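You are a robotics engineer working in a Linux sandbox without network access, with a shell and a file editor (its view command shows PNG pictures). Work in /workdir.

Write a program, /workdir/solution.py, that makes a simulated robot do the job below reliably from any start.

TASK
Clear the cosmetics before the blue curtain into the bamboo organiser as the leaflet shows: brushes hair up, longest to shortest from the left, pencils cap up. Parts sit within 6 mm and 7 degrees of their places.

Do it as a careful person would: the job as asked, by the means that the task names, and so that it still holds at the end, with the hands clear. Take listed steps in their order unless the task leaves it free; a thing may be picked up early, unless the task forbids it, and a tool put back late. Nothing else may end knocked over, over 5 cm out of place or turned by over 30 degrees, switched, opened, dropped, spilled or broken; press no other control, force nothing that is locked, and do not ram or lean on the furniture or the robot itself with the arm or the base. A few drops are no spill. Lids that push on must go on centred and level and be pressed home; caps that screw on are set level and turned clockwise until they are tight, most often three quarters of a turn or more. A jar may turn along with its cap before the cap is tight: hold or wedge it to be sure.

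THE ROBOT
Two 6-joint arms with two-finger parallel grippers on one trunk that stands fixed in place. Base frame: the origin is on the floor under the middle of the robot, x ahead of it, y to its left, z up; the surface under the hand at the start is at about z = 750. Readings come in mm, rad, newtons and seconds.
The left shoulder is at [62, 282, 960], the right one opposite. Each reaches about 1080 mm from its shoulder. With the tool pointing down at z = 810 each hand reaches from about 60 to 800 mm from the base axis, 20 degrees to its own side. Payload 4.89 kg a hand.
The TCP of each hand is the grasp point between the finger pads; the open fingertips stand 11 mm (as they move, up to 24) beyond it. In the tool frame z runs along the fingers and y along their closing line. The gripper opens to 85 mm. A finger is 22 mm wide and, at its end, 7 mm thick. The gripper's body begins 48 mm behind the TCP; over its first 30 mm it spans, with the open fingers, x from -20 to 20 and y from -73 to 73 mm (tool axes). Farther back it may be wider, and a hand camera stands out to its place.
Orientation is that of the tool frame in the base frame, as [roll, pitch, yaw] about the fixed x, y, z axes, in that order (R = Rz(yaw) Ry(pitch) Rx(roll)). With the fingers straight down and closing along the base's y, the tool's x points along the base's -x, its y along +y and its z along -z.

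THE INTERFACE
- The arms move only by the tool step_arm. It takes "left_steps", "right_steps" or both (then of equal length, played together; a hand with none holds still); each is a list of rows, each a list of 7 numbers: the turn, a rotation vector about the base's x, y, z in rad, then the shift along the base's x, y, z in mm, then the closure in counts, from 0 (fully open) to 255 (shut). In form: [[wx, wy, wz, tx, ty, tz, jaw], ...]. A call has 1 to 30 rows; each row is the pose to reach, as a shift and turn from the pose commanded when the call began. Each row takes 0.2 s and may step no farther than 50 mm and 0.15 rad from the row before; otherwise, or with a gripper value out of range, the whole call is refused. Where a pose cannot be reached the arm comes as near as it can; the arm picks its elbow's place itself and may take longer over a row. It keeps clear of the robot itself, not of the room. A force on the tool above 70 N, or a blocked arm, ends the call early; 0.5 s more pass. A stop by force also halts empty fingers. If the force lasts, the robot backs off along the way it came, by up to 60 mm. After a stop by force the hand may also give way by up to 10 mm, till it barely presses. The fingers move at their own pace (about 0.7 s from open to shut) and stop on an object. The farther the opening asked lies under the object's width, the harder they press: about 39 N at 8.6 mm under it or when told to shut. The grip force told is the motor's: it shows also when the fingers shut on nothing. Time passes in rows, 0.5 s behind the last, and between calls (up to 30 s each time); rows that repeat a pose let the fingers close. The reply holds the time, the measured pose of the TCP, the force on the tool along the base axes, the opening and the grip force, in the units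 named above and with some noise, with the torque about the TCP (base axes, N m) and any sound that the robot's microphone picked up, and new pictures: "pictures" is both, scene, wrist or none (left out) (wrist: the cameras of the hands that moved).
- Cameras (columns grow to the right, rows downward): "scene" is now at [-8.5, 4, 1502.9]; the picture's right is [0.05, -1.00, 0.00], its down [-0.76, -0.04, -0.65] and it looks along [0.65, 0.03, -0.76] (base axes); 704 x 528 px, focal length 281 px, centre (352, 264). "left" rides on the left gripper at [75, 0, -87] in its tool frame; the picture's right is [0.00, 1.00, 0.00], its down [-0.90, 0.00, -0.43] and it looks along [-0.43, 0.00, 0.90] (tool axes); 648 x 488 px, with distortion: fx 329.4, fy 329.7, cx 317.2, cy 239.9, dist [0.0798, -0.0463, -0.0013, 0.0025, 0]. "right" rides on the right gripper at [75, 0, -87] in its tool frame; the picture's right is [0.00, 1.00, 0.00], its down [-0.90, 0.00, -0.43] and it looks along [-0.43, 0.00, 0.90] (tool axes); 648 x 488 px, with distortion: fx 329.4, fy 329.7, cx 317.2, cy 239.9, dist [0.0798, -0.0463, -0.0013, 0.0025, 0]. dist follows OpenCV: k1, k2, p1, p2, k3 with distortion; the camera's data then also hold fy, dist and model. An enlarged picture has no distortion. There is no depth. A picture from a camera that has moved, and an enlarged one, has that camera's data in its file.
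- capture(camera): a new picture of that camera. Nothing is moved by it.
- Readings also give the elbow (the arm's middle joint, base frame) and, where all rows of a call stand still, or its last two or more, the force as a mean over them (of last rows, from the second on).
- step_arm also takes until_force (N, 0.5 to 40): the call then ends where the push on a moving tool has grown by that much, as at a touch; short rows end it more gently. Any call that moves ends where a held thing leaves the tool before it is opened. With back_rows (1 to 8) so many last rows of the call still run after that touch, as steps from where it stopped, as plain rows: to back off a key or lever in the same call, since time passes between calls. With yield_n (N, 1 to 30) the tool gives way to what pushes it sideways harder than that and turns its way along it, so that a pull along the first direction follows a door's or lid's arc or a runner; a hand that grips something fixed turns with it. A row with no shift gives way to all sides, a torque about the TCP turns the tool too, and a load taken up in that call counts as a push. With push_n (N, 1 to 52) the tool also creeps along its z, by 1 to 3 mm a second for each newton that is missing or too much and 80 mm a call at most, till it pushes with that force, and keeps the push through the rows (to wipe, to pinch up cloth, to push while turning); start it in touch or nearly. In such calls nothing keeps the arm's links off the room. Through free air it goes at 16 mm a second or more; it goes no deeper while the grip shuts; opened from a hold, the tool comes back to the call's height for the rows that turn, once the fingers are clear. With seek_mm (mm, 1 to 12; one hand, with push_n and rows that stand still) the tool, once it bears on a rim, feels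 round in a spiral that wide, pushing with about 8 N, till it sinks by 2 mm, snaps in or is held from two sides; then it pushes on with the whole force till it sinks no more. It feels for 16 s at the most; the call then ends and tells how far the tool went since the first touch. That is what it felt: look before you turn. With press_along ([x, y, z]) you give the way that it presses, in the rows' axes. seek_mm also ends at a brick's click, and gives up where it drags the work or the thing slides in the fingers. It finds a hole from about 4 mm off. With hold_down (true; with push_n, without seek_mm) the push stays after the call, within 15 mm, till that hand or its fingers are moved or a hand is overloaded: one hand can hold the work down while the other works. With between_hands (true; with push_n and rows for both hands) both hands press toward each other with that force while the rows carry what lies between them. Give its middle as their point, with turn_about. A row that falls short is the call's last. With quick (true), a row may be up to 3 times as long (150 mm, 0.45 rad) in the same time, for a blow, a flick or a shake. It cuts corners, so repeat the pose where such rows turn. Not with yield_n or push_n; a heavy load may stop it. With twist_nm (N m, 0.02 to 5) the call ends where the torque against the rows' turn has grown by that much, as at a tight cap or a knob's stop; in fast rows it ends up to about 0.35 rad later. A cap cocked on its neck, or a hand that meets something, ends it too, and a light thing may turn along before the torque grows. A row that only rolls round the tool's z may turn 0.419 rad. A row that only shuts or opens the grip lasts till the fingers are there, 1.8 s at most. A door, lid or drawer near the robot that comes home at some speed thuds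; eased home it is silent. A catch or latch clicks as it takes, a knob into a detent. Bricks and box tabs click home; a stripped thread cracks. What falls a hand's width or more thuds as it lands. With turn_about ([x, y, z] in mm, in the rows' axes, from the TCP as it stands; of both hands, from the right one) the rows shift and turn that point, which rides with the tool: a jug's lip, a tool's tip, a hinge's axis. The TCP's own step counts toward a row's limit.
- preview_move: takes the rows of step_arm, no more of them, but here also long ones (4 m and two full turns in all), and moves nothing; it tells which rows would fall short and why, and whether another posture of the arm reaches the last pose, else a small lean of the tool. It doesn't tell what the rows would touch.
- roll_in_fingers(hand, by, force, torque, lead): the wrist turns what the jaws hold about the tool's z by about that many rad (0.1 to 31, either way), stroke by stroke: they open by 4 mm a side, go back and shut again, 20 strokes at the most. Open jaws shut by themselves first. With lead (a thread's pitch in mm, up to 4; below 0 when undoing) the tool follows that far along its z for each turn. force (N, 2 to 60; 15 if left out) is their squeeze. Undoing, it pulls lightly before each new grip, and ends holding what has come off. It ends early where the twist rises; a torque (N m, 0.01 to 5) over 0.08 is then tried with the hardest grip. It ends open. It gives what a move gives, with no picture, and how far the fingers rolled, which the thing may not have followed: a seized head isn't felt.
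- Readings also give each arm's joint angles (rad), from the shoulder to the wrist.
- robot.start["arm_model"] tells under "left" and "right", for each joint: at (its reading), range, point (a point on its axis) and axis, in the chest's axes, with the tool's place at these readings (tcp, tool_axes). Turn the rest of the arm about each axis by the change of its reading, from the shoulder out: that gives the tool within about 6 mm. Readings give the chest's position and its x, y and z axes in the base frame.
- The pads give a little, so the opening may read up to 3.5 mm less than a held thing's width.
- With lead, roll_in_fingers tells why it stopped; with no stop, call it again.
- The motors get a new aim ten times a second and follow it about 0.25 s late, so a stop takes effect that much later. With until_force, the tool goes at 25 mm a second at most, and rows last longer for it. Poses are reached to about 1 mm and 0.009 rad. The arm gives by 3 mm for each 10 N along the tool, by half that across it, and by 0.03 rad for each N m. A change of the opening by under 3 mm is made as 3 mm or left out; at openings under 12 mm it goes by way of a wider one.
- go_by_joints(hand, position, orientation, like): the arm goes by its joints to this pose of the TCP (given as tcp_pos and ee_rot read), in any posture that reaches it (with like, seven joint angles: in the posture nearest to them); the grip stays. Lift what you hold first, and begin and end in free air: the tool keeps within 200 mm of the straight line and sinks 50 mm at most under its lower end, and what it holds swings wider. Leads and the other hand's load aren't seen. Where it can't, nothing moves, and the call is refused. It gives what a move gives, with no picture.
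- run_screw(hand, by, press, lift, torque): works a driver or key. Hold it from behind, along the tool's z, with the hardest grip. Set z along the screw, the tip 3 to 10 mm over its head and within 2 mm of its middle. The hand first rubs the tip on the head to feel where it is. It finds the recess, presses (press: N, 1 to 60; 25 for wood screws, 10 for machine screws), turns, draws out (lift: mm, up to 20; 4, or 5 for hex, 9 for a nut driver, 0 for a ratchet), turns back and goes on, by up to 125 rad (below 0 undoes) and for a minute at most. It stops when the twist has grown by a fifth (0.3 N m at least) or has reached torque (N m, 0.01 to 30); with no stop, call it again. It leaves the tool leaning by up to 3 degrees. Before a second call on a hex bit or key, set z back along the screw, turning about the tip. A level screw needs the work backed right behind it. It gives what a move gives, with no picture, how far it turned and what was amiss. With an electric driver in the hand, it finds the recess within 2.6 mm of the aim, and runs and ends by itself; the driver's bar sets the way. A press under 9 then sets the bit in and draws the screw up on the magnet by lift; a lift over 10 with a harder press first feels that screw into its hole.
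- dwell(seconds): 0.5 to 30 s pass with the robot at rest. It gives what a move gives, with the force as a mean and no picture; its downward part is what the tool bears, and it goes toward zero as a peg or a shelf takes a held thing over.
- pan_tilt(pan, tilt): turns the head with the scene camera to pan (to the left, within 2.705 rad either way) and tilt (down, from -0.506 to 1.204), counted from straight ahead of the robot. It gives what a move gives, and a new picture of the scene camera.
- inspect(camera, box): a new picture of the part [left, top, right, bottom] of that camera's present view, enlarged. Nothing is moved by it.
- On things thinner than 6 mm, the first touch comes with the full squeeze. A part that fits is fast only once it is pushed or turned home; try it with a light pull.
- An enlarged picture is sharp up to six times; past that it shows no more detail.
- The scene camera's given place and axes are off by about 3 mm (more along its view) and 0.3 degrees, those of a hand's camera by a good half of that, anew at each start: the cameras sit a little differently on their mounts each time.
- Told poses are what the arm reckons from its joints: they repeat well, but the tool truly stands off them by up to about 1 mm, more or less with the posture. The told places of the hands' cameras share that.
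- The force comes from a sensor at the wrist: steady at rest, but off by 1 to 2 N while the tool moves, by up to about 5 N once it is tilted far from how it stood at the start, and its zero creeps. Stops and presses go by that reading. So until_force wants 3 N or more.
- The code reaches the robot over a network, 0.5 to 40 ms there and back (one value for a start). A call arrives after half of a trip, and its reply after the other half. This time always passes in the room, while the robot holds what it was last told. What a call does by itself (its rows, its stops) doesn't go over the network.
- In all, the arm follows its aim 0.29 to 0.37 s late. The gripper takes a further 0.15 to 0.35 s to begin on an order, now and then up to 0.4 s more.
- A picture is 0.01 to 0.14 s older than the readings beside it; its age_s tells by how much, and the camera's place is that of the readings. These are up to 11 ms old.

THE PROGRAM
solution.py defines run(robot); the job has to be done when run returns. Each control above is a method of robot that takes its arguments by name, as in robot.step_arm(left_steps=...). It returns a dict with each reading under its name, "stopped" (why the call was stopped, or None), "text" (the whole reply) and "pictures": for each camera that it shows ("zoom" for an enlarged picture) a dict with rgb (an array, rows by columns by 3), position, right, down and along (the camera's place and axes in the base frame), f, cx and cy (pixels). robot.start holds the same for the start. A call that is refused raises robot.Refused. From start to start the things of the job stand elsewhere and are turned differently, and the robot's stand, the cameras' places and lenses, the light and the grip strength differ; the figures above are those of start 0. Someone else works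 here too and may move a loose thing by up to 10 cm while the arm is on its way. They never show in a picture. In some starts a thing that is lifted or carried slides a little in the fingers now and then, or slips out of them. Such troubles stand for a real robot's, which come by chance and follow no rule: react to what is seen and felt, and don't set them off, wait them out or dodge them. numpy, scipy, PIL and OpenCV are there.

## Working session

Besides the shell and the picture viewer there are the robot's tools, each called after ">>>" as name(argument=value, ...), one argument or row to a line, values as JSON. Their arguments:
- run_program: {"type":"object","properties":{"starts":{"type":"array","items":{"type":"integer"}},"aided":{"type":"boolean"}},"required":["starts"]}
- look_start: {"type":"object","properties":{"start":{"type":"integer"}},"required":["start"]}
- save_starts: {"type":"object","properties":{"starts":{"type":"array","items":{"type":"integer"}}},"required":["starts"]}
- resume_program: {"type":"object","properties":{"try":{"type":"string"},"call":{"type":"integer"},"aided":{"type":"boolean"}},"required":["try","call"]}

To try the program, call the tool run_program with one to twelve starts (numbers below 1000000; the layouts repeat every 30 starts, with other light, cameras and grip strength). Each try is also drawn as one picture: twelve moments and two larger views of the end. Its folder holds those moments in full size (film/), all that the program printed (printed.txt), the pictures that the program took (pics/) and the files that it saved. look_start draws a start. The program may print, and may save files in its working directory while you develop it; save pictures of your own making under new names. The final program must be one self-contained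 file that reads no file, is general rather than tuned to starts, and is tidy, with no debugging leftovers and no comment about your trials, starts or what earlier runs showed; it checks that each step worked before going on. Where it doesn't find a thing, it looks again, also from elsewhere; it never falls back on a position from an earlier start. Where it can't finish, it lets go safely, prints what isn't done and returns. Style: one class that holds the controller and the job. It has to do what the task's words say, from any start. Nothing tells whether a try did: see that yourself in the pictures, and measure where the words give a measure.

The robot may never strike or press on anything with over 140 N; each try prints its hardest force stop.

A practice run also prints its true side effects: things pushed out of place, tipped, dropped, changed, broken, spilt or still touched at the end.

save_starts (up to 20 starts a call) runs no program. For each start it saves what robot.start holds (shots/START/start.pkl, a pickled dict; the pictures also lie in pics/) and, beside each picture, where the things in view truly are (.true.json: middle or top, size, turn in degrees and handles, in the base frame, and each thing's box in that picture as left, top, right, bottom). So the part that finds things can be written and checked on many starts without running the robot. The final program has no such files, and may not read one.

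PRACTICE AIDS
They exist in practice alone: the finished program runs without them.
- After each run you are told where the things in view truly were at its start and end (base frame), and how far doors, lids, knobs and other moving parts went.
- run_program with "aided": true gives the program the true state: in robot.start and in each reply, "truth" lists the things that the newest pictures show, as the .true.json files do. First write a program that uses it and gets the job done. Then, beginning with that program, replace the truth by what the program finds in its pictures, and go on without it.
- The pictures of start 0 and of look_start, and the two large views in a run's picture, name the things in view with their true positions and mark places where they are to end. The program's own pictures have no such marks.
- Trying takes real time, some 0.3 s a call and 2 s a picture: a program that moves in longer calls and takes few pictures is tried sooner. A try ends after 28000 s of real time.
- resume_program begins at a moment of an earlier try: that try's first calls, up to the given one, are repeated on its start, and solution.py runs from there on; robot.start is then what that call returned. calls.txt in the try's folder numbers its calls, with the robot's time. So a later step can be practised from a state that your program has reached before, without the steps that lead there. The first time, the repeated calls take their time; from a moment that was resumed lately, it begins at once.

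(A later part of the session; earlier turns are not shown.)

```bash
cd /workdir; cat src/g_class.py src/h_planner.py
```

```text
# ---------------------------------------------------------------- the job

class Tidier:
    """Holds the controller, what is known of the table, and the steps of the job."""

    def __init__(self, robot):
        self.robot = robot
        self.readings = dict(robot.start)
        self.things = [Thing(name) for name in THINGS]
        self.gap = {'left': 85.0, 'right': 85.0}
        self.mount = {'left': np.zeros(6), 'right': np.zeros(6), 'scene': np.zeros(6)}
        self.home = None  # where the organiser was first found; the room is laid out from it
        self.site = None  # where the organiser is now
        self.site_known = False
        self.head = None  # the head camera's whole view
        self.failed = {'left': [], 'right': []}  # tool poses of grips that did not work
        self.cramped = False  # whether, for want of room, a hand may graze a fold or a brush
        self.doubtful = True  # whether something has left the place where it was known

    def loose(self):
        return [thing for thing in self.things if thing.pose is not None and not thing.stowed]

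    def missing(self):
        return [thing for thing in self.things if thing.pose is None and thing.held is None]

    def move_site(self, site):
        """Notes a new place of the organiser, and with it of what stands in it."""
        for thing in self.things:
            if thing.stowed:
                thing.pose = site @ np.linalg.inv(self.site) @ thing.pose
        self.site = site

    def in_hole(self, thing):
        return thing.pose is not None and near(thing.pose, self.seat(thing), 10, np.pi)

    def lose(self, thing):
        thing.pose, thing.held, thing.stowed, thing.measured = None, None, False, False
        self.doubtful = True

    def reject(self, thing):
        """Gives up a place at which a close look does not show the thing."""
        if not thing.measured:
            thing.decoys.append(middle(thing))
        self.lose(thing)

    # ------------------------------------------------------------ planning

    def obstacles(self, *but):
        if self.home is None:
            return []
        solids = room_solids(self.home, 25 * self.cramped) + organiser_solids(self.site)
        if not self.site_known:  # it may have been pushed toward the loose things
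            solids += organiser_solids(shifted(self.site, (0, -100, 0)))
        for thing in self.things:
            if thing.pose is not None and thing not in but:
                solids += thing_solids(thing, thing.pose, 2.0 if thing.stowed else 1.0)
        return solids

    def seat(self, thing):
        """The thing's pose in its hole."""
        return self.site @ pose((*thing.hole[:2], FLOOR)) @ pose(*thing.slant)

    def grips(self, side, thing, at, to_stand, solids):
        """The grips that this hand can reach freely, best first."""
        tools, costs = grip_options(thing, at, to_stand)
        failures = sum(near(tools, tool, 30, 0.35) for tool in self.failed[side])
        costs += np.where(failures < 2, 2.0 * failures, np.inf)
        own = [] if thing.lies else thing_solids(thing, at, -1.0)
        found = []
        for tight in (False, True):
            gap = opening(thing, tight)
            room = clearance(side, tools, gap, solids[1:],
                             lifts=(0, 9, 25, 50, look_height(thing)), enough=8.0)
            below = clearance(side, tools, gap, solids[:1] + own, lifts=(1, 25, 50, 75), enough=1.0)
            room[below < 0] = -99
            found += [SimpleNamespace(side=side, to_stand=to_stand, index=k, tool=tools[k], gap=gap,
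                                      room=room[k], merit=min(room[k], 6) - costs[k] - 2.5 * tight)
                      for k in np.flatnonzero((room >= 0) & np.isfinite(costs))]
            if found and max(grip.room for grip in found) > 3:
                break
        return sorted(found, key=lambda grip: -grip.merit)

    def seating(self, thing, held, solids):
        """The best tool pose that has the held thing in its hole, and the slack there."""
        count = thing.turns or 36
        tools = np.array([self.seat(thing) @ spin(2 * np.pi * k / count) @ np.linalg.inv(held)
                          for k in range(count)])
        room = clearance('left', tools, opening(thing, True), solids,
                         lifts=(0, thing.depth / 2, thing.depth + 12), enough=8.0)
        room[~arm_balls('left', drawn_back(thing, tools))[1]] = -99
        yaws = np.arctan2(-tools[:, 0, 1], tools[:, 1, 1])
        best = np.argmax(np.minimum(room, 6) - 1.5 * np.abs(yaws) - 50 * (room < 0))
        return tools[best], room[best]

    def plan_stow(self, thing, at, solids):
        """The left hand's best move that takes a thing resting at a pose straight to its hole."""
        best = None
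        for grip in self.grips('left', thing, at, True, solids):
            if best and grip.merit <= best.merit:
                break
            room = self.seating(thing, np.linalg.inv(grip.tool) @ at, solids)[1]
            merit = grip.merit + 0.7 * (min(room, 5) - 5) - 6 * (min(grip.room, room) < SNUG)
            if room >= -2.5 * self.cramped and (not best or merit > best.merit):
                best = Move(thing, grip, None, min(grip.room, room), merit)
        return best

    def free_spots(self, thing, at, solids):
        """Poses on the clear front of the table for a thing taken up at a pose, best first."""
        yaws = np.arange(0, 2 * np.pi, np.pi / 6)
        grid = np.array(list(itertools.product(range(-90, 91, 20), range(-620, -219, 25), yaws)))
        places = carry(self.home, grid * (1, 1, 0))
        turned = {yaw: resting_pose(thing, 0, 0, yaw) for yaw in yaws}
        spots = np.array([shifted(turned[yaw], place) for place, yaw in zip(places, grid[:, 2])])
        balls = placed_balls(spots, thing_balls(thing)[::1 if thing.lies else 3])
        edge = (balls[..., 0] - balls[..., 3]).min(1) - self.home[0, 3] - EDGE
        room = np.minimum(slack(balls, solids[1:], 35.0), edge - 8)
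        costs = np.hypot(grid[:, 0] + 20, grid[:, 1] + 330) / 8 - room
        costs += 3 * np.abs(wrap(grid[:, 2] - heading(thing, at)))
        return [spots[k] for k in np.argsort(costs, kind='stable') if room[k] > 8]

    def obstacles_then(self, thing):
        """The obstacles as they will be when it is this thing's turn."""
        earlier = [other for other in self.things[:self.things.index(thing)] if not other.stowed]
        return self.obstacles(thing, *earlier) + [
            part for other in earlier for part in thing_solids(other, self.seat(other), 2.0)]

    def ferry_grips(self, thing, solids):
        """The grips of both hands for carrying a thing as it rests, best first."""
        grips = [grip for side in SIDES
                 for grip in self.grips(side, thing, thing.pose, False, solids)]
        grips.sort(key=lambda grip: (grip.room < SNUG, -grip.merit - 2 * (grip.side == 'left')))
        return grips

    def plan_ferry(self, thing, spared=()):
        """A move to a spot, off the spared room, from where the left hand can stow the thing."""
        solids, later, onward, best = self.obstacles(thing), self.obstacles_then(thing), {}, None
        grips = self.ferry_grips(thing, solids)
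        spots = self.free_spots(thing, thing.pose, solids + list(spared)) if grips else []
        for grip in grips[:40] if spots else []:
            puts = np.array(spots) @ np.linalg.inv(thing.pose) @ grip.tool
            for k in self.open_spots(grip, puts, solids):
                telling = spots[k] if thing.lies or thing.turns else spots[k][:, 3]
                key = np.round(telling, 2).tobytes()
                if key not in onward and len(onward) < 150:
                    onward[key] = self.plan_stow(thing, spots[k], later)
                then = onward.get(key)
                if then and (not best or then.merit + grip.merit > best.merit):
                    best = Move(thing, grip, spots[k], min(grip.room, then.room),
                                then.merit + grip.merit)
                if then and then.merit > GOOD_GRIP:
                    return best
        return best

    @staticmethod
    def open_spots(grip, puts, solids):
        """Yields the indices of the tool poses at which this grip can let go."""
        for first in range(0, len(puts), 100):
            room = clearance(grip.side, puts[first:first + 100], grip.gap, solids[1:],
                             lifts=(0, 25, 60), enough=8.0)
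            yield from first + np.flatnonzero(room > 5)

    def easy_grip(self, thing, solids):
        return next((grip for grip in self.ferry_grips(thing, solids) if grip.room >= SNUG), None)

    def blockers(self, thing):
        """Yields the least groups of neighbours that keep the hand off a thing, with grips."""
        shape = placed_balls(thing.pose[None], thing_balls(thing))
        others = sorted((other for other in self.loose() if other is not thing),
                        key=lambda other: slack(shape, thing_solids(other, other.pose), 150.0)[0])
        enough = []
        for count in range(1, 5):
            for group in itertools.combinations(others[:5], count):
                if not any(smaller <= set(group) for smaller in enough):
                    grip = self.easy_grip(thing, self.obstacles(thing, *group))
                    if grip:
                        enough.append(set(group))
                        yield group, grip

    def plan_clearing(self, thing, spared=(), depth=2):
        """The next move that gets a thing to a free spot: it, or first what is in its way."""
        if depth and not self.easy_grip(thing, self.obstacles(thing)):
            for group, grip in self.blockers(thing):
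                room = [*spared, *hand_solids(grip.tool, grip.gap)]
                for deeper, other in itertools.product(range(depth), group):
                    aside = self.plan_clearing(other, room, deeper)
                    if aside and aside.grip.room >= SNUG:
                        return aside
        return self.plan_ferry(thing, spared)

    def next_move(self, thing):
        """What to lift next so that this thing gets stowed, or None."""
        direct = self.plan_stow(thing, thing.pose, self.obstacles(thing))
        if not direct or direct.room < SNUG:
            move = self.plan_clearing(thing)
            if not direct or move and (move.thing is not thing or move.room > direct.room + 1):
                return move
        fixed = self.obstacles(*self.loose())
        filled = fixed + thing_solids(thing, self.seat(thing), 2.0)
        for other in self.loose():  # none may be shut in once this thing stands in its hole
            if (other is not thing and np.linalg.norm(middle(other) - self.seat(thing)[:3, 3]) < 250
                    and not self.easy_grip(other, filled) and self.ferry_grips(other, fixed)):
                return self.plan_clearing(other) or direct
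        return direct

    def low_route(self, side, ends, gap, load):
        """A clear chain of states on which a load keeps low and above the bare table, or None."""
        solids, balls = self.obstacles(load), placed_balls(load.held[None], thing_balls(load))[0]

        def risk(tools):
            shadow = placed_balls(tools, balls[::3])
            risks = 1 + 10 * ((self.home[0, 3] + EDGE + 60 - shadow[..., 0].mean(1)) / 60).clip(0)
            for height in 12, 48:  # of what it would fall on
                shadow[..., 2] = TABLE + height
                risks += 3 * (1 - slack(shadow, solids[1:], 15.0).clip(0) / 15)
            return risks + 50 * np.exp(-clearance(side, tools, gap, solids, balls).clip(-20) / 4)

        lowest = ends + np.outer((carry_height(load), 15), np.eye(6)[2])
        lifts = np.arange(0, 150, 10)
        rooms = [clearance(side, [shifted(tool, lift * UP) for lift in lifts], gap, solids, balls)
                 for tool in to_tools(lowest)]
        for power in 2, 1.4, 1, 3:
            way = safest_way(lowest, lifts[np.argmax(np.array(rooms) > 5, 1)], power, risk)
            if clearance(side, trace(way, 10, 0.05), gap, solids, balls).min() > 3:
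                return [ends[0], *way, ends[1]]
        return None

    def high_route(self, side, ends, gaps, load):
        """A clear chain of states that leads back if need be, up, across and down, or None."""
        level, spare = (ends[0][2] + carry_height(load), 15) if load else (CRUISE, 0)
        solids = self.obstacles(load)
        balls = load and placed_balls(load.held[None], thing_balls(load))[0]
        best = 0.0, None

        def room(states, gap, step=15):
            return clearance(side, trace(states, step, 0.07), gap, solids, balls, enough=12.0).min()

        for back in (0,) if load else (0, 30, 60):
            start = ends[0] - back * np.r_[to_tools(ends)[0, :3, 2], 0, 0, 0]
            for rise in (0, 25, 55, 90, 140, 200) + (-40, -80) * (load is None):
                overs = [overhead(side, end, max(end[2] + spare, level + rise))
                         for end in (start, ends[1])]
                legs = [ends[0], start, overs[0]], [ends[1], overs[1]]
                if all(room(leg, gap, 10) >= min(room(leg[:1], gap), 2) - 3
                       for leg, gap in zip(legs, gaps)):
                    for across in crossings(side, overs, (0.85, 0.4) if load is None else (0.85,)):
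                        least = room(across, gaps[1])
                        if least > best[0]:
                            best = least, [ends[0], start, *across, ends[1]]
                        if least >= 10:
                            return best[1]
            if best[1]:
                break
        return best[1]

    def route(self, side, start, goal, gaps, load=None):
        """A clear chain of states between two poses; gaps holds the fingers' opening at both."""
        ends = np.array([to_state(start), to_state(goal)])
        outward = np.arctan2(*(ends[:, :2] - shoulder(side)[:2]).T[::-1])
        ends[:, 3] = outward + wrap(ends[:, 3] - outward)
        low = load and self.low_route(side, ends, gaps[0], load)
        return low or self.high_route(side, ends, gaps, load)
```

```bash
cd /workdir; cat src/i_move.py src/k_handle.py
```

```text
    # ------------------------------------------------------------ moving

    def tool(self, side):
        """The measured pose of a hand."""
        matrix = pose(self.readings[side + '_tcp_pos'])
        matrix[:3, :3] = Rotation.from_euler('xyz', self.readings[side + '_ee_rot']).as_matrix()
        return matrix

    def width(self, side):
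        """The measured opening of a hand."""
        return self.readings[side + '_grip_width']

    def play(self, side, tools, gaps=None, **options):
        """Sends the hand through these poses. Returns whether nothing stopped it."""
        gaps = np.broadcast_to(self.gap[side] if gaps is None else gaps, len(tools))
        counts = np.interp(gaps, (0, 5.5, 12, 18.8, 34.8, 52, 68.8, 85),
                           (255, 238, 220, 199, 150, 100, 50, 0))
        for first in range(0, len(tools), 23):  # so few rows turn by less than half a turn
            now, part = self.tool(side), slice(first, first + 23)
            if not near(now, tools[first], 49, 0.148):
                return False
            turns = Rotation.from_matrix(tools[part, :3, :3] @ now[:3, :3].T).as_rotvec()
            rows = np.column_stack([turns, tools[part, :3, 3] - now[:3, 3], counts[part]])
            self.readings.update(self.robot.step_arm(**{side + '_steps': rows.tolist()}, **options))
            self.gap[side] = float(gaps[part][-1])
            if self.readings['stopped']:
                self.doubtful |= 'until_force' not in options
                if 'blocked' in self.readings['stopped']:  # this counts as two failed grips
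                    self.failed[side] += [tools[-1]] * 2
                return False
        return True

    def glide(self, side, *goals, step=40.0, gap=None, **options):
        """Moves straight through nearby poses. Returns whether the last one was reached."""
        states = [to_state(self.tool(side))]
        for goal in goals:
            states.append(to_state(goal))
            states[-1][3] = states[-2][3] + wrap(states[-1][3] - states[-2][3])
        tools = trace(states, step, 0.12)
        return self.play(side, tools, gap, **options) and self.is_at(side, goals[-1])

    def is_at(self, side, goal):
        return near(self.tool(side), goal, 5, 0.05)

    def set_gap(self, side, gap):
        self.play(side, self.tool(side)[None], gap)

    def feel_down(self, side, goal, step, force=3.0):
        """Creeps toward a pose. Returns whether something was touched on the way."""
        return not self.glide(side, goal, step=step, until_force=force)

    def fly(self, side, goal, load=None, gap=None):
        """Goes to a pose by a clear route, with a thing in the hand or without."""
        gaps = self.width(side), gap or self.width(side)
        chain = self.route(side, self.tool(side), goal, gaps, load)
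        if chain is None:
            return False
        pace = (42, 0.125) if load is None else (30, 0.11) if load.lies else (15, 0.08)
        up = trace(chain[:3], *pace)
        narrowing = up[-1:] if gaps[1] < gaps[0] - 4 else up[:0]
        on = np.concatenate([narrowing, trace(chain[2:-1], *pace)])
        if load is None:
            on = np.concatenate([on, trace(chain[-2:], 30, 0.11), [goal]])
        gaps = [self.gap[side]] * len(up) + [gap or self.gap[side]] * len(on)
        if not self.play(side, np.concatenate([up, on]), gaps):
            return False
        return self.is_at(side, goal) if load is None else self.sink(side, goal)

    def sink(self, side, goal):
        """Feels a loaded hand's way down to a pose, and goes back up if it meets something."""
        start = self.tool(side)
        if self.feel_down(side, goal, 5.0, 6.0):
            self.glide(side, start, step=10)
            self.site_known = False
            return False
        return True

    def draw_back(self):
        """Takes the hands straight back from the curtains, whose places are not known yet."""
        for side in SIDES:
            tool = self.tool(side)
            self.glide(side, shifted(tool, (PARKED[side][0] - tool[0, 3], 0, 0)), step=25)

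    def park(self, *sides):
        """Takes hands out of the head camera's view and the other arm's way."""
        goals = {side: tool_pose(PARKED[side], 0) for side in sides}
        return all([self.is_at(side, goal) or self.fly(side, goal) for side, goal in goals.items()])

    def travel(self, side, goal, load=None, gap=None):
        """Goes to a pose once the other hand is out of the way."""
        return self.park(OTHER[side]) and self.fly(side, goal, load, gap)

    # ------------------------------------------------------------ handling

    def holds(self, side, thing):
        """Whether the fingers are shut on the part of the thing that they are meant to hold."""
        return max(0.85 * girth(thing) - 5, 1) < self.width(side) < girth(thing) + 3

    def is_empty(self, side):
        """Whether the fingers shut on nothing."""
        self.set_gap(side, 0)
        return self.width(side) < 1

    def has_swung(self, side, thing):
        """Whether a tall bottle has moved in the fingers. If so, notes how and lifts it clear."""
        if not thing.tall:
            return False
        tool = self.tool(side)
        at, score, _ = fit_held(self.view(side), thing, tool)
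        if score < PRESENT + 0.08 or near(at, tool @ thing.held, 14, 0.15):
            return False
        thing.held = np.linalg.inv(tool) @ at
        self.rise(side, 25)
        return True

    def height_over(self, side, tool):
        return self.tool(side)[2, 3] - tool[2, 3]

    def rise(self, side, height):
        return self.glide(side, shifted(self.tool(side), height * UP), step=25)

    def aim(self, thing, grip):
        """Takes a last look from above the grip. Returns the tool pose to grip at, or None."""
        side, planned = grip.side, thing.pose
        above = shifted(grip.tool, look_height(thing) * UP)
        wide = 85 if clearance(side, above, 85, self.obstacles())[0] > 3 else grip.gap
        if not self.travel(side, above, gap=wide):
            return None
        if abs(self.width(side) - wide) > 4:
            self.set_gap(side, wide)
        view = self.view(side)
        if thing.tall and thing.measured:  # a look from the side can only confirm the place
            at, score, _ = fit_resting(self.masked(view, thing), thing, thing.pose, 8, False)
            thing.measured = score > PRESENT and near(at, thing.pose, 5, 0.1)
        else:
            thing.measured = self.measure(side, view, thing)
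        if not thing.measured:
            return None
        self.drop_absent(view, [other for other in self.loose() if other is not thing
                                and np.linalg.norm(middle(other) - grip.tool[:3, 3]) < 170])
        tool = grip_options(thing, thing.pose, grip.to_stand)[0][grip.index]
        room = clearance(side, tool, grip.gap, self.obstacles(thing)[1:], lifts=(0, 25, 60))[0]
        as_planned = near(tool, grip.tool, 10, 0.17) and near(thing.pose, planned, 30, 0.17)
        return tool if as_planned and room > -0.5 and not self.doubtful else None

    def grasp(self, thing, grip):
        """Takes a thing into the hand. Returns whether it is held."""
        side, tool = grip.side, self.aim(thing, grip)
        if tool is None:
            return False
        height = self.height_over(side, tool)
        self.glide(side, shifted(tool, height * UP), gap=grip.gap)
        self.set_gap(side, grip.gap)
        free = not self.feel_down(side, shifted(tool, 3 * thing.lies * UP), 4.5, 4.0)
        if free and thing.lies:  # the fingertips find the table and stay just off it
            self.feel_down(side, shifted(tool, -4 * UP), 0.8)
            free = self.height_over(side, tool) < 1.5
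            self.rise(side, 0.8)
        if free:
            self.set_gap(side, 0)
            if self.holds(side, thing):
                thing.held, thing.pose, thing.stowed = np.linalg.inv(tool) @ thing.pose, None, False
                return True
            self.set_gap(side, grip.gap)
        self.rise(side, height)
        thing.measured, self.doubtful = False, True
        return False

    def let_go(self, side, thing, gap):
        """Opens the fingers on a thing that rests, and notes where it was left."""
        thing.pose, thing.held = self.tool(side) @ thing.held, None
        self.set_gap(side, gap)

    def lay_down(self, thing, grip, spot):
        """Sets the held thing down at a free spot."""
        side, held, there = grip.side, thing.held, False
        for _ in range(4):
            if not self.holds(side, thing):
                if self.is_empty(side):
                    return self.lose(thing)
                if thing.held is held:  # it has slid down and hangs by a thinner part
                    sag = thing.length - thing.grip[0] + 20
                    thing.held, there = held @ pose((0, 0, -sag)), False
                    self.rise(side, sag)
            above = shifted(spot @ np.linalg.inv(thing.held), 20 * UP)
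            there = there or self.travel(side, above, thing)
        if thing.held is held and self.has_swung(side, thing):
            return self.put_aside(thing, grip, spot)
        tool = spot @ np.linalg.inv(held)
        foot = shifted(self.tool(side), -self.height_over(side, tool) * UP)
        if not self.feel_down(side, shifted(foot, 5 * UP), 2.5, 4.0):
            self.feel_down(side, shifted(foot, -5 * UP), 0.8)
        self.rise(side, 0.6)
        thing.measured = abs(self.height_over(side, tool)) < 3 and not thing.tall
        self.let_go(side, thing, grip.gap)
        self.rise(side, 60)
        thing.pose = spot
        if not there:
            self.lose(thing)

    def put_aside(self, thing, grip, last_resort):
        """Sets the held thing down where there is room to take it up afresh."""
        solids = self.obstacles(thing)
        spots = np.array(self.free_spots(thing, last_resort, solids) + [last_resort])
        index = next(self.open_spots(grip, spots @ np.linalg.inv(thing.held), solids), -1)
        self.lay_down(thing, grip, spots[index])

    def look_at_hole(self, thing):
        """Checks from above a hole that the organiser has not moved, or follows it if by little."""
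        view = self.view('left')
        hide_thing(view, thing, self.tool('left') @ thing.held)
        site, _, support = fit_organiser([self.masked(view, organiser=False)], self.site,
                                         (1, 1, 0, 0.004), 0, (3, 2, 1.5))
        if support > 0.4 and not near(site, self.site, 2, 0.015):
            self.move_site(site)
        self.site_known = support > 0.2
        return self.site_known

    def by_edges(self, thing):
        """Whether the left hand holds a square thing askew, by its edges."""
        return thing.square and self.width('left') > girth(thing) + 0.35

    def square_up(self, thing):
        """Feels for the faces of a square thing that stands askew in its hole, and turns it."""
        tool, gap = self.tool('left'), opening(thing, True)
        self.set_gap('left', gap)
        for turn in 0.2, -0.2:
            self.glide('left', tool @ thing.held @ spin(turn) @ np.linalg.inv(thing.held))
            self.set_gap('left', 0)
            if not self.by_edges(thing):
                break
            self.set_gap('left', gap)
        self.glide('left', tool)

    def insert(self, thing):
        """Lowers the held thing into its hole and lets go. Returns whether it got there."""
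        (tool, room), rim = self.seating(thing, thing.held, self.obstacles(thing)), thing.depth
        grip = np.linalg.inv(self.site) @ tool
        above = shifted(tool, (rim + 18) * UP)
        if (room < -3 or not self.travel('left', above, thing) or self.has_swung('left', thing)
                or not self.look_at_hole(thing)):
            return False
        # Height, step and force for passing the rim, going down the hole, and finding its bottom.
        stages = (rim - 6, 1.2, 4.0), (min(rim - 7, 7), 4.0, 7.0), (-8, 0.8, 3.0)
        for nudge in NUDGES:
            tool = shifted(self.site @ grip, nudge)
            above = shifted(tool, (rim + 12) * UP)
            if not (self.holds('left', thing) and self.glide('left', above, step=6)):
                return False
            for height, step, force in stages:
                if self.feel_down('left', shifted(tool, height * UP), step, force):
                    break
            if self.height_over('left', tool) < 0.55 * rim and self.holds('left', thing):
                if self.by_edges(thing):
                    self.square_up(thing)
                self.let_go('left', thing, opening(thing, True))
                return True
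            self.glide('left', above, step=10)
        self.site_known = False
        return False

    def measure_lean(self, thing, way):
        """Looks from the side how far a brush in its hole leans along a way."""
        for place, yaw, tilt in LEAN_STANDS:
            if self.travel('left', tool_pose(self.seat(thing)[:3, 3] + place, yaw, tilt), gap=85):
                aside = self.zoom('left', self.view('left'), surroundings(thing, thing.pose))
                at, score, _ = fit_leaning(self.masked(aside, thing), thing, thing.pose, way)
                if score > PRESENT + 0.1:
                    thing.pose = at
                    return

    def withdraw(self, thing):
        """Draws the open hand back from a thing in its hole, and checks how it stands there."""
        self.glide('left', drawn_back(thing, self.tool('left')), step=12)
        if thing.lean:  # a slack brush takes a moment to come to rest
            self.readings.update(self.robot.dwell(seconds=3))
        thing.stowed, front = True, self.view('left')
        if not self.stands_in_hole(thing, front):
            self.check_holes([thing])
        elif thing.lean:
            self.measure_lean(thing, self.seat(thing)[:3, 3] - front.eye)
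        if thing.stowed and thing.nozzle:
            thing.measured = False
            self.examine(thing)
            if thing.stowed and thing.pose[:3, 0] @ self.seat(thing)[:3, 0] < np.cos(0.07):
                thing.stowed = False

    def lift_out(self, thing, held):
        """Takes a brush out of its hole, held much as before. Returns whether it got to try."""
        gap, height = opening(thing, True), thing.depth + 18
        tip = pose((0, 0, fingertip(gap)))
        holds = [tip @ pose(turn=(0, -steeper, 0)) @ np.linalg.inv(tip) @ held
                 for steeper in (0, 0.15, 0.3)]
        options = list(itertools.product(holds, (0, -0.2, 0.2, -0.4, 0.4)))
        tools = [thing.pose @ spin(yaw) @ np.linalg.inv(hold) for hold, yaw in options]
        room = clearance('left', tools, gap, self.obstacles(thing), lifts=(0, height / 2, height))
        for k in np.argsort(-np.minimum(room, SNUG), kind='stable'):
            if room[k] > -1.5 and self.travel('left', drawn_back(thing, tools[k]), gap=gap):
                if not self.feel_down('left', tools[k], 4.0, 4.0):
                    self.set_gap('left', 0)
                    thing.held, thing.pose, thing.stowed = options[k][0], None, False
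                    self.glide('left', shifted(tools[k], height * UP), step=8)
                return True
        return False

    def set_in(self, thing, grip):
        """Sets the held thing into its hole, and a brush anew while it comes to lean too far."""
        origin = grip.tool @ thing.held
        for leniency in 1.0, 1.1, 1.2, 1.3, 1.3, 1.4, 1.5, np.inf:
            if thing.held is not None:
                held = thing.held
                if not self.insert(thing):
                    return self.put_aside(thing, grip, origin)
            self.withdraw(thing)
            leans = thing.stowed and thing.lean and tilt_of(thing.pose) > leniency * thing.lean
            if not (leans and self.lift_out(thing, held)):
                return

    def stow(self, thing):
        """Gets one thing into its hole, clearing the way to it if need be."""
        self.failed, self.cramped, thing.decoys = {'left': [], 'right': []}, False, []
        for _ in range(12):
            if thing.stowed or not (self.site_known or self.measure_organiser()):
                return
            if not self.locate(thing):
                return
            move = self.next_move(thing)
            if not move:
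                self.cramped = True
                move = self.next_move(thing)
            if not move:
                return
            load, grip, spot = move[:3]
            if not self.grasp(load, grip):
                self.failed[grip.side].append(grip.tool)
            elif spot is None:
                self.set_in(load, grip)
            else:
                self.lay_down(load, grip, spot)

    def let_down(self):
        """Lowers whatever a hand still holds until it rests, and lets go of it."""
        for side in SIDES:
            if self.gap[side] == 0 and not self.is_empty(side):
                tool = self.tool(side)
                self.feel_down(side, shifted(tool, (TABLE - tool[2, 3]) * UP), 2.0)
                self.set_gap(side, min(self.width(side) + 14, 85))
                self.rise(side, 60)

    def work(self):
        """Does the job, going over it once more if the last look finds something amiss."""
        try:
            self.draw_back()
            for _ in range(2):
                for _, tier in itertools.groupby(self.things, lambda thing: thing.depth):
                    for thing in list(tier) * 2:
                        self.stow(thing)
                if self.site_known:
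                    self.check_holes([thing for thing in self.things if thing.stowed])
                if all(thing.stowed for thing in self.things):
                    break
        except self.robot.Refused as refusal:
            print('The robot refused a move:', refusal)
            self.let_down()
        self.park('right', 'left')
        left = [thing.name for thing in self.things if not thing.stowed]
        print('Not done: ' + ', '.join(left) if left else 'All is in the organiser.')


def run(robot):
    Tidier(robot).work()
```

```bash
cd /workdir; cat src/j_look.py src/b_geom.py; cat dev/x3.py dev/x8.py dev/build.sh
```

```text
    # ------------------------------------------------------------ looking

    def view(self, camera):
        """What a camera sees now."""
        picture = self.robot.capture(camera=camera)['pictures'][camera]
        return self.prepared(camera, picture)

    def prepared(self, camera, picture):
        view = remounted(make_view(picture), self.mount[camera])
        if camera in SIDES:
            hide_hand(view, self.tool(camera), self.width(camera))
        return view

    def zoom(self, camera, view, points, most=4.0):
        """The part of a camera's present view that shows these points, enlarged."""
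        pixels, size = project(view, points), np.array(view.free.shape[::-1])
        low, high = np.clip([pixels.min(0), pixels.max(0)], 0, size)
        half = size / 2 * np.clip(1.05 * np.max((high - low) / size), 1 / most, 0.98)
        centre = np.clip((low + high) / 2, half, size - half)
        box = [int(edge) for edge in (*(centre - half), *(centre + half))]
        return self.prepared(camera, self.robot.inspect(camera=camera, box=box)['pictures']['zoom'])

    def head_mosaic(self, points):
        """The head's view of these points, put together from enlarged tiles of equal exposure."""
        whole = self.robot.capture(camera='scene')['pictures']['scene']['rgb']
        pixels, size, tile = project(self.head, points), np.array(whole.shape[1::-1]), (128, 96)
        low, high = np.clip([pixels.min(0), pixels.max(0)], 0, size)
        counts = np.ceil((high - low) / tile - 0.1).astype(int).clip(1)
        first = np.clip((low + high - counts * tile) / 2, 0, size - counts * tile).astype(int)
        pictures = []
        for j, i in np.ndindex(*counts[::-1]):
            left, top = (first + np.multiply(tile, (i, j))).tolist()
            box = [left, top, left + tile[0], top + tile[1]]
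            picture = self.robot.inspect(camera='scene', box=box)['pictures']['zoom']
            gain = whole[top:box[3], left:box[2]].mean((0, 1)) / picture['rgb'].mean((0, 1))
            pictures.append({**picture, 'rgb': picture['rgb'] * gain})
        rows = np.reshape([one['rgb'] for one in pictures], (*counts[::-1], *whole.shape))
        mosaic = np.vstack([np.hstack(row) for row in rows])
        return self.prepared('scene', {**pictures[0], 'rgb': mosaic})

    def masked(self, view, subject=None, organiser=True):
        """A copy of a view in which what may hide the subject is marked."""
        view = SimpleNamespace(**vars(view) | dict(free=view.free.copy()))
        farthest = np.inf
        if subject and (self.in_hole(subject) or view.axes[2, 2] > -0.5):  # seen from the side
            farthest = np.linalg.norm((subject.pose[:3, 3] - view.eye)[:2])
        elif organiser:
            hide_organiser(view, self.site)
        for thing in self.things:
            if (thing.pose is not None and thing is not subject
                    and np.linalg.norm((thing.pose[:3, 3] - view.eye)[:2]) < farthest):
                hide_thing(view, thing, thing.pose)
        return view

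    def find_organiser(self):
        """Finds the organiser with the head camera, turning the head if need be."""
        for pan, tilt in (0.0, 0.8), (0.4, 0.8), (0.0, 0.6), (-0.4, 0.8):
            picture = self.robot.pan_tilt(pan=pan, tilt=tilt)['pictures']['scene']
            self.head = self.prepared('scene', picture)
            site = find_bamboo(self.head)
            if site is not None:
                close = self.zoom('scene', self.head, organiser_corners(site), 6.0)
                self.move_site(fit_organiser([close], site, (9, 9, 0, 0.04), 0, HEAD_REACHES)[0])
                return True
        return False

    def calibrate(self, side, stands, site_spread):
        """Looks at the organiser from several stands and fits it and the hand camera's mount."""
        views = []
        for place, yaw, tilt in stands:
            if self.travel(side, tool_pose(carry(self.site, place), yaw, tilt)):
                close = self.zoom(side, self.view(side), organiser_corners(self.site))
                views.append(self.masked(close, organiser=False))
        if len(views) < 2:
            return False
        reaches = (10, 7, 5, 4, 3, 2, 1.5) if max(site_spread) > 1 else (5, 4, 3, 2, 1.5)
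        site, mount, support = fit_organiser(views, self.site, site_spread, 1.7, reaches)
        if support < 0.4:
            return False
        self.move_site(site)
        self.mount[side] += mount
        return True

    def measure_organiser(self):
        """Measures the organiser, and by it how the three cameras sit on their mounts."""
        for _ in range(3):
            self.park('right', 'left')
            if not self.find_organiser():
                return False
            if self.home is None:
                self.home = pose(self.site[:3, 3] * (1, 1, 0))
            if self.calibrate('left', LEFT_STANDS, (5, 5, 0.4, 0.03)):
                break
        else:
            return False
        if np.linalg.norm(self.site[:2, 3] - self.home[:2, 3]) < 18:
            self.home = pose(self.site[:3, 3] * (1, 1, 0))
        self.park('left')
        close = self.zoom('scene', self.head, organiser_corners(self.site), 6.0)
        close = self.masked(close, organiser=False)
        self.mount['scene'] += fit_organiser([close], self.site, (0,) * 4, 3.0, HEAD_REACHES)[1]
        self.calibrate('right', RIGHT_STANDS, (0.3, 0.3, 0.3, 0.001))
        self.site_known = self.doubtful = True
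        return True

    def table_grid(self):
        """Points 2 mm apart on the table before the curtain."""
        x, y = np.meshgrid(np.arange(-128, 212, 2), np.arange(-850, -138, 2), indexing='ij')
        return np.dstack([x, y, 0 * x + TABLE]) + self.home[:3, 3]

    def search(self, *views):
        """Looks in these views for the things whose places are not known."""
        grid = self.table_grid()
        for names in SEARCH_ORDER:
            group = [thing for thing in self.missing() if thing.name in names]
            for thing, at, _ in identify(map(self.masked, views), group, grid) if group else ():
                thing.pose = at

    def scan(self, views):
        """Looks for missing jars and bottles by their outlines alone, the plainest first."""
        while views:
            open_views, grid = [self.masked(view) for view in views], self.table_grid()
            finds = [(*scan_table(open_views, thing, grid), thing)
                     for thing in self.missing() if not thing.lies]
            evidence, at, thing = max(finds, key=lambda find: find[0], default=(0, None, None))
            if evidence < 0.18:
                return
            thing.pose = at

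    def drop_absent(self, view, things):
        """Gives up the places of things that a view should show and does not."""
        for thing in things:
            at, score, share = fit_resting(self.masked(view, thing), thing, thing.pose, 3, False)
            if share > 0.6 and score < PRESENT:
                self.lose(thing)

    def look_down(self, point, attempt=0):
        """Takes a hand to where its camera looks down on a point. Returns which hand, or None."""
        solids, stands = self.obstacles(), []
        for side, short in itertools.product(SIDES, (15, 60, 105, 150)):
            way = unit((point - shoulder(side)) * (1, 1, 0))
            place = point * (1, 1, 0) - short * way + CRUISE * UP
            stand = tool_pose(place, np.arctan2(way[1], way[0]) / 2)
            if clearance(side, stand, 85, solids)[0] > 10:
                stands.append((side, stand))
        for side, stand in stands[attempt % max(len(stands), 1):]:
            if self.travel(side, stand, gap=85):
                return side
        return None

    def is_own_ferrule(self, view, thing, at):
        """Tells a black brush from its like by the ferrule, and gives the place to its owner."""
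        width = ferrule_width(view, thing, at)
        if not width:
            return False
        owner = min((other for other in self.things if other.ferrule),
                    key=lambda other: abs(np.log(2 * other.parts[-2][2] / width)))
        if owner is not thing and not (owner.measured or owner.stowed):
            centre = carry(at, (0, 0, thing.ferrule - owner.ferrule + owner.length / 2))
            owner.pose = resting_pose(owner, *centre[:2], heading(thing, at))
            self.lose(thing)
        return owner is thing

    def measure(self, side, view, thing):
        """Measures a resting thing that a hand's camera shows. Returns whether that worked."""
        open_view, at = self.masked(view, thing), thing.pose
        for _ in range(4):
            start, (at, score, share) = at, fit_resting(open_view, thing, at, 8, not thing.measured)
            if np.linalg.norm(middle(thing, at) - middle(thing, start)) < 7:
                break
        taken = any(overlap(thing, at, other, other.pose)
                    for other in self.loose() if other.measured and not thing.measured)
        if taken or share > 0.35 and score < PRESENT:
            self.reject(thing)
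        if taken or share < 0.2 or score < PRESENT:
            return False
        close = self.masked(self.zoom(side, view, surroundings(thing, at)), thing)
        at, score, _ = max((fit_resting(close, thing, at, span, False) for span in (1.5, 7)),
                           key=lambda fit: fit[1])
        if score < PRESENT + 0.05:
            return False
        if thing.ferrule and not thing.measured and not self.is_own_ferrule(close, thing, at):
            return False
        if thing.measured:
            turned = at if np.linalg.norm(middle(thing, at) - middle(thing)) < 8 else None
        else:
            turned = turned_right(close, thing, at)
        thing.measured = turned is not None
        thing.pose = turned if thing.measured else at
        return thing.measured

    def examine(self, thing):
        """Measures a thing from above, and with it those close by that are not measured yet."""
        for attempt in range(4):
            if thing.measured or thing.pose is None:
                return
            centre = middle(thing)
            side = self.look_down(centre, 2 * attempt + attempt // 2)
            if side:
                view = self.view(side)
                for other in [thing] + [other for other in self.loose() if other is not thing]:
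                    if (other.pose is not None and not other.measured
                            and np.linalg.norm((middle(other) - centre)[:2]) < 115):
                        self.measure(side, view, other)
        if thing.pose is not None and thing.lies and not thing.measured:
            self.reject(thing)

    def examine_all(self):
        for thing in sorted(self.loose(), key=lambda thing: -middle(thing)[1]):
            self.examine(thing)

    def stands_in_hole(self, thing, view):
        """Whether a view shows the thing in its hole; None if it shows too little of it."""
        known, stowed = thing.pose, thing.stowed
        thing.pose, thing.stowed = self.seat(thing), True
        if known is not None:
            thing.pose[:3, :3] = known[:3, :3]
        at, score, share = fit_leaning(self.masked(view, thing), thing, thing.pose)
        if share > 0.2 and score > PRESENT:
            thing.pose = at
            return True
        thing.pose, thing.stowed = known, stowed
        return False if share > 0.2 else None

    def check_holes(self, things):
        """Looks at these things' holes from several stands; a thing that none shows is lost."""
        absent = set()
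        for place, yaw, tilt in CHECK_STANDS:
            stand = tool_pose(carry(self.site, place), yaw, tilt)
            if things and self.travel('left', stand, gap=85):
                view = self.view('left')
                verdicts = {thing: self.stands_in_hole(thing, view) for thing in things}
                absent |= {thing for thing in things if verdicts[thing] is False}
                things = [thing for thing in things if not verdicts[thing]]
        for thing in absent.intersection(things):
            self.lose(thing)

    def survey(self, attempt):
        """Checks the whole table with the head camera; the hands look for what that misses."""
        self.park('right', 'left')
        view = self.head_mosaic(carry(self.home, TABLE_SPAN))
        self.drop_absent(view, self.loose())
        self.search(view)
        self.examine_all()
        if self.missing():
            sides = (self.look_down(carry(self.home, station), 2 * attempt) for station in STATIONS)
            views = [self.view(side) for side in sides if side]
            self.scan(views)
            self.search(*views)
            self.examine_all()
        self.doubtful = False

    def locate(self, thing):
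        """Makes sure of what lies on the table. Returns whether this thing's place is known."""
        for attempt in range(4):
            if self.doubtful or thing.pose is None:
                self.survey(attempt)
            self.examine(thing)
            if thing.pose is not None:
                return True
        self.check_holes([thing])  # it may have slipped from the fingers into its hole
        return False


# ---------------------------------------------------------------- geometry

def unit(v):
    return v / np.maximum(np.linalg.norm(v, axis=-1, keepdims=True), 1e-9)


def wrap(angle):
    return (angle + np.pi) % (2 * np.pi) - np.pi


def pose(place=(0, 0, 0), turn=(0, 0, 0)):
    """The pose with this origin, turned by this rotation vector."""
    matrix = np.eye(4)
    matrix[:3, :3] = cv2.Rodrigues(np.array(turn, float))[0]
    matrix[:3, 3] = place
    return matrix


def spin(angle):
    return pose(turn=(0, 0, angle))


def flat_poses(rows):
    """Poses for rows of x, y and yaw."""
    poses = np.tile(np.eye(4), (len(rows), 1, 1))
    poses[:, :3, :3] = Rotation.from_rotvec(rows[:, 2:] * UP).as_matrix()
    poses[:, :2, 3] = rows[:, :2]
    return poses


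def shifted(matrix, by):
    moved = matrix.copy()
    moved[..., :3, 3] += by
    return moved


def carry(matrix, points):
    """Points given in the frame of one or many poses, in the outer frame."""
    return np.asarray(points) @ np.swapaxes(matrix[..., :3, :3], -1, -2) + (
        matrix[..., None, :3, 3] if np.ndim(points) > 1 else matrix[..., :3, 3])


def near(poses, other, distance, angle):
    """Whether one or many poses lie within this distance and angle of another."""
    return ((np.linalg.norm(poses[..., :3, 3] - other[:3, 3], axis=-1) < distance)
            & ((poses[..., :3, :3] * other[:3, :3]).sum((-1, -2)) > 1 + 2 * np.cos(angle)))


def tilt_of(at):
    return np.arccos(min(at[2, 2], 1.0))


def tool_pose(place, yaw, tilt=0.0):
    """Fingers down, then tilted toward the yaw's direction; the camera rides behind."""
    return pose(place, (0, 0, yaw)) @ pose(turn=(0, np.pi - tilt, 0))


def radius_at(thing, s):
    ends = [0] + [part[0] for part in thing.parts]
    knots = np.ravel([(low + 0.01, high) for low, high in zip(ends, ends[1:])])
    return np.interp(s, knots, np.ravel([part[1:3] for part in thing.parts]))


def resting_pose(thing, x, y, yaw):
    """The pose of a thing that lies or stands on the table with its middle at x, y."""
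    if not thing.lies:
        return pose((x, y, TABLE), (0, 0, yaw))
    foot, top = thing.rest
    lean = np.pi / 2 - np.arcsin((top - foot) / thing.length)
    return (pose((x, y, TABLE + (foot + top) / 2), (0, 0, yaw)) @ pose(turn=(0, lean, 0))
            @ pose((0, 0, -thing.length / 2)))


def middle(thing, at=None):
    return carry(thing.pose if at is None else at, (0, 0, thing.length / 2))


def heading(thing, at):
    """The yaw of a resting thing."""
    return np.arctan2(*at[1::-1, 2 if thing.lies else 0])


def surroundings(thing, at):
    """The corners of a box that holds a thing with room to spare."""
    wide = 42 if thing.nozzle else 10 + max(max(part[1:3]) for part in thing.parts)
    return carry(at, list(itertools.product((-wide, wide), (-wide, wide), (-6, thing.length + 6))))


# ================= debugging harness
import pickle, time, traceback
np.set_printoptions(suppress=True, precision=1, linewidth=170)
class Spy:
    def __init__(s, robot): s.r=robot; s.n=0; s.start=robot.start; s.Refused=robot.Refused; s.truth=robot.start.get('truth'); s.t=0
    def __getattr__(s, k):
        f=getattr(s.r,k)
        def g(**a):
            out=f(**a); s.n+=1; s.t=out.get('t',s.t)
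            if out.get('truth') is not None and out.get('pictures'): s.truth=out['truth']
            if out.get('stopped') or 'sound' in out.get('text','').lower() or 'heard' in out.get('text','').lower():
                side='left' if 'left_steps' in a else 'right'
                snd=[l for l in out.get('text','').split('\n') if 'sound' in l.lower() or 'heard' in l.lower()]
                log('   stop', str(out.get('stopped'))[:70], snd, np.array(out.get(side+'_tcp_pos',0)), np.array(out.get(side+'_contact_force',0)), out.get(side+'_grip_width'))
            odd=[k for k in out if 'reach' in k or 'short' in k]
            if odd or 'reach' in out.get('text','') or 'short' in out.get('text',''): log('   REACH',[(k,out[k]) for k in odd],[l[:160] for l in out.get('text','').split('\n') if 'reach' in l or 'short' in l])
            return out
        return g
KEEP=None
LOG=open('log.txt','w'); REC=[]; G={}; NOTE=[]
def log(*a): print(f"{G['spy'].n:4d} {G['spy'].t:6.1f}",*a,file=LOG,flush=True)
def state(j): return dict(site=j.site,home=j.home,mount={k:v.copy() for k,v in j.mount.items()},things={t.name:(t.pose,t.held,t.stowed,t.measured) for t in j.things},
    readings={k:v for k,v in j.readings.items() if k not in('pictures','text','arm_model','truth')},truth=G['spy'].truth,n=G['spy'].n)
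def true_of(t):
    T=G['spy'].truth
    T=T.get('things') if isinstance(T,dict) else T
    for x in T or []:
        if x['name']==t.name: return x
def vs_truth(t,at):
    x=true_of(t)
    return '' if not x else f"true-est {np.array(x['centre'])-middle(t,at)} tilt {x['tilt']} yaw {x['yaw']}"
def watch(name):
    f=globals()[name]
    def g(view,thing,*a):
        out=f(view,thing,*a)
        if not G.get('quiet'):
            start=a[0]@thing.held if name=='fit_held' else a[0]
            d=(np.linalg.inv(start)@out[0]); d=carry(d,(0,0,thing.length/2))-(0,0,thing.length/2)
            REC.append(dict(kind=name,pic=view.pic,name=thing.name,args=a,out=out,held=thing.held))
            if name!='fit_resting' or a[1]!=3 or out[1]<.45 and out[2]>.6: log('  ',name,thing.name,a[1:] if name=='fit_resting' else '','d',d,f'score {out[1]:.2f} share {out[2]:.2f}',vs_truth(thing,out[0]))
        return out
    globals()[name]=g
for _n in ('fit_resting','fit_leaning'): watch(_n)
_fo=fit_organiser
def fit_organiser(views,site,*a):
    out=_fo(views,site,*a); log('   organiser',(out[0]-site)[:3,3],f'yaw {1e3*(out[0][1,0]-site[1,0]):.1f} sup {out[2]:.2f}',out[0][:3,3]); return out
for _n in ('cap_evidence','nozzle_turn','ferrule_width'):
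    def _w(f,n):
        def g(view,thing,at):
            o=f(view,thing,at); log('  ',n,thing.name,o and round(float(o),3)); REC.append(dict(kind=n,pic=view.pic,name=thing.name,args=(at,),out=o)); return o
        return g
    globals()[_n]=_w(globals()[_n],_n)
class Debug(Tidier):
    def prepared(s,camera,picture):
        v=super().prepared(camera,picture); v.pic=G['spy'].n; REC.append(dict(kind='pic',camera=camera,**state(s))); return v
    def search(s,*v):
        G['quiet']=True; m=s.missing(); super().search(*v); G['quiet']=False
        log('search',len(v),'found',[t.name for t in m if t.pose is not None] if len(m)<16 else '..','missing',[t.name for t in s.missing()])
    def scan(s,v):
        m=s.missing(); super().scan(v); log('scan found',[t.name for t in m if t.pose is not None])
    def lose(s,t):
        log('LOSE',t.name); NOTE.append(f'lose {t.name}@{G["spy"].n}'); super().lose(t)
    def route(s,side,a,b,*r):
        o=super().route(side,a,b,*r)
        if o is None: log('NOROUTE',side,to_state(a),to_state(b)); NOTE.append(f'noroute@{G["spy"].n}'); REC.append(dict(kind='noroute',side=side,a=a,b=b,**state(s)))
        return o
    def low_route(s,side,ends,gap,load):
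        o=super().low_route(side,ends,gap,load)
        if o is None: log('   no lane',load.name)
        return o
    def is_at(s,side,goal):
        o=super().is_at(side,goal); e=np.linalg.norm((goal-s.tool(side))[:3,3])
        if not o and e<60: log('   not at',side,(s.tool(side)-goal)[:3,3],to_state(goal)*[1,1,1,57,57,57])
        return o
    def next_move(s,t):
        t0=time.process_time(); REC.append(dict(kind='plan',name=t.name,**state(s))); m=super().next_move(t)
        log('PLAN',t.name,'->',m and (m[0].name,m[1].side,'room %.1f gap %.0f'%(m[1].room,m[1].gap),to_state(m[1].tool)*[1,1,1,57,57,57],None if m[2] is None else middle(m[0],m[2])),'%.1fs'%(time.process_time()-t0))
        if not m: NOTE.append('noplan '+t.name)
        return m
    def feel_down(s,side,goal,*a):
        o=super().feel_down(side,goal,*a); log('   feel',a,o,'left to go',(s.tool(side)-goal)[:3,3],'F',np.array(s.readings[side+'_contact_force'])); return o
def _wrap(n):
    def g(s,*a):
        o=getattr(Tidier,n)(s,*a); nm=a[0].name if a and isinstance(a[0],Thing) else ''
        log(n.upper(),nm,o,'w',s.readings['left_grip_width'],s.readings['right_grip_width'])
        if o is False: NOTE.append(f'{n} {nm} failed@{G["spy"].n}')
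        return o
    setattr(Debug,n,g)
for _n in ('lift_out','grasp','insert','put_aside','lay_down','withdraw','survey','measure_organiser','check_holes'): _wrap(_n)
_wd=Debug.withdraw
def _withdraw(s,t):
    _wd(s,t)
    if t.lean and t.stowed:
        x=true_of(t) or dict(centre=[0,0],tilt=-1); h=carry(s.site,(*t.hole[:2],0))[:2]
        log('LEAN',t.name,'est %.1f'%np.degrees(np.arccos(t.pose[2,2])),np.degrees(t.pose[:2,2]),'c',middle(t)[:2]-h,'true',x['tilt'],np.array(x['centre'][:2])-h)
Debug.withdraw=_withdraw
def _lg(s,side,t,gap):
    Tidier.let_go(s,side,t,gap); d=np.linalg.inv(s.seat(t))@t.pose
    if s.in_hole(t): log('   RELEASE',t.name,'foot',d[:3,3],'lean',np.degrees(d[:2,2])); REC.append(dict(kind='release',name=t.name,pose=t.pose,site=s.site,tool=s.tool(side),n=G['spy'].n))
Debug.let_go=_lg
def run(robot):
    G['spy']=Spy(robot); j=Debug(G['spy'])
    try: j.work()
    except Exception: traceback.print_exc(); log(traceback.format_exc())
    REC.append(dict(kind='end',**state(j))); pickle.dump(REC,open('rec.pkl','wb')); print(f"t {G['spy'].t:.0f} calls {G['spy'].n}",'; '.join(NOTE[:25]))
_fh=fit_held
def fit_held(view,t,tool):
    o=_fh(view,t,tool); d=np.linalg.inv(tool@t.held)@o[0]; x=true_of(t)
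    log('   HELD',t.name,'foot',d[:3,3],'swing %.0f'%np.degrees(tilt_of(d)),'tilt %.0f'%np.degrees(tilt_of(o[0])),'true',x and x['tilt'],'score %.2f'%o[1])
    if not near(o[0],tool@t.held,14,.15): NOTE.append(f'swung {t.name}@{G["spy"].n}')
    return o


def run(robot):
    j = Tidier(robot); j.gap['left'] = 0
    t = next(t for t in j.things if t.name == 'lip balm')
    a = [[-0.47943, 0.0, -0.87758, 52.70279], [0.00104, 1.0, -0.00057, 0.06159], [0.87758, -0.00119, -0.47943, 51.7082], [0.0, 0.0, 0.0, 1.0]]
    b = [[-0.73793, 0.0, -0.67488, 40.49255], [0.0, 1.0, 0.0, -0.0], [0.67488, 0.0, -0.73793, 71.16859], [0.0, 0.0, 0.0, 1.0]]
    t.held = np.array(a if j.tool('left')[2, 2] > -0.6 else b)
    print(j.width('left'), j.by_edges(t), (j.tool('left') @ t.held)[:3, 2:])
    sg = j.set_gap
    def s(*a): sg(*a); print(a, j.width('left'), j.readings['left_contact_force'])
    j.set_gap = s
    j.square_up(t); j.let_go('left', t, opening(t, True))
    j.glide('left', drawn_back(t, j.tool('left')), step=12)
    print([(x['yaw'], x['centre']) for x in robot.capture(camera='left')['truth'] if x['name'] == 'lip balm'])
#!/bin/bash
# build.sh [extra files]: solution.py = src parts + extras
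cd /workdir; cat src/*.py "$@" > solution.py; python3 -m py_compile solution.py
```

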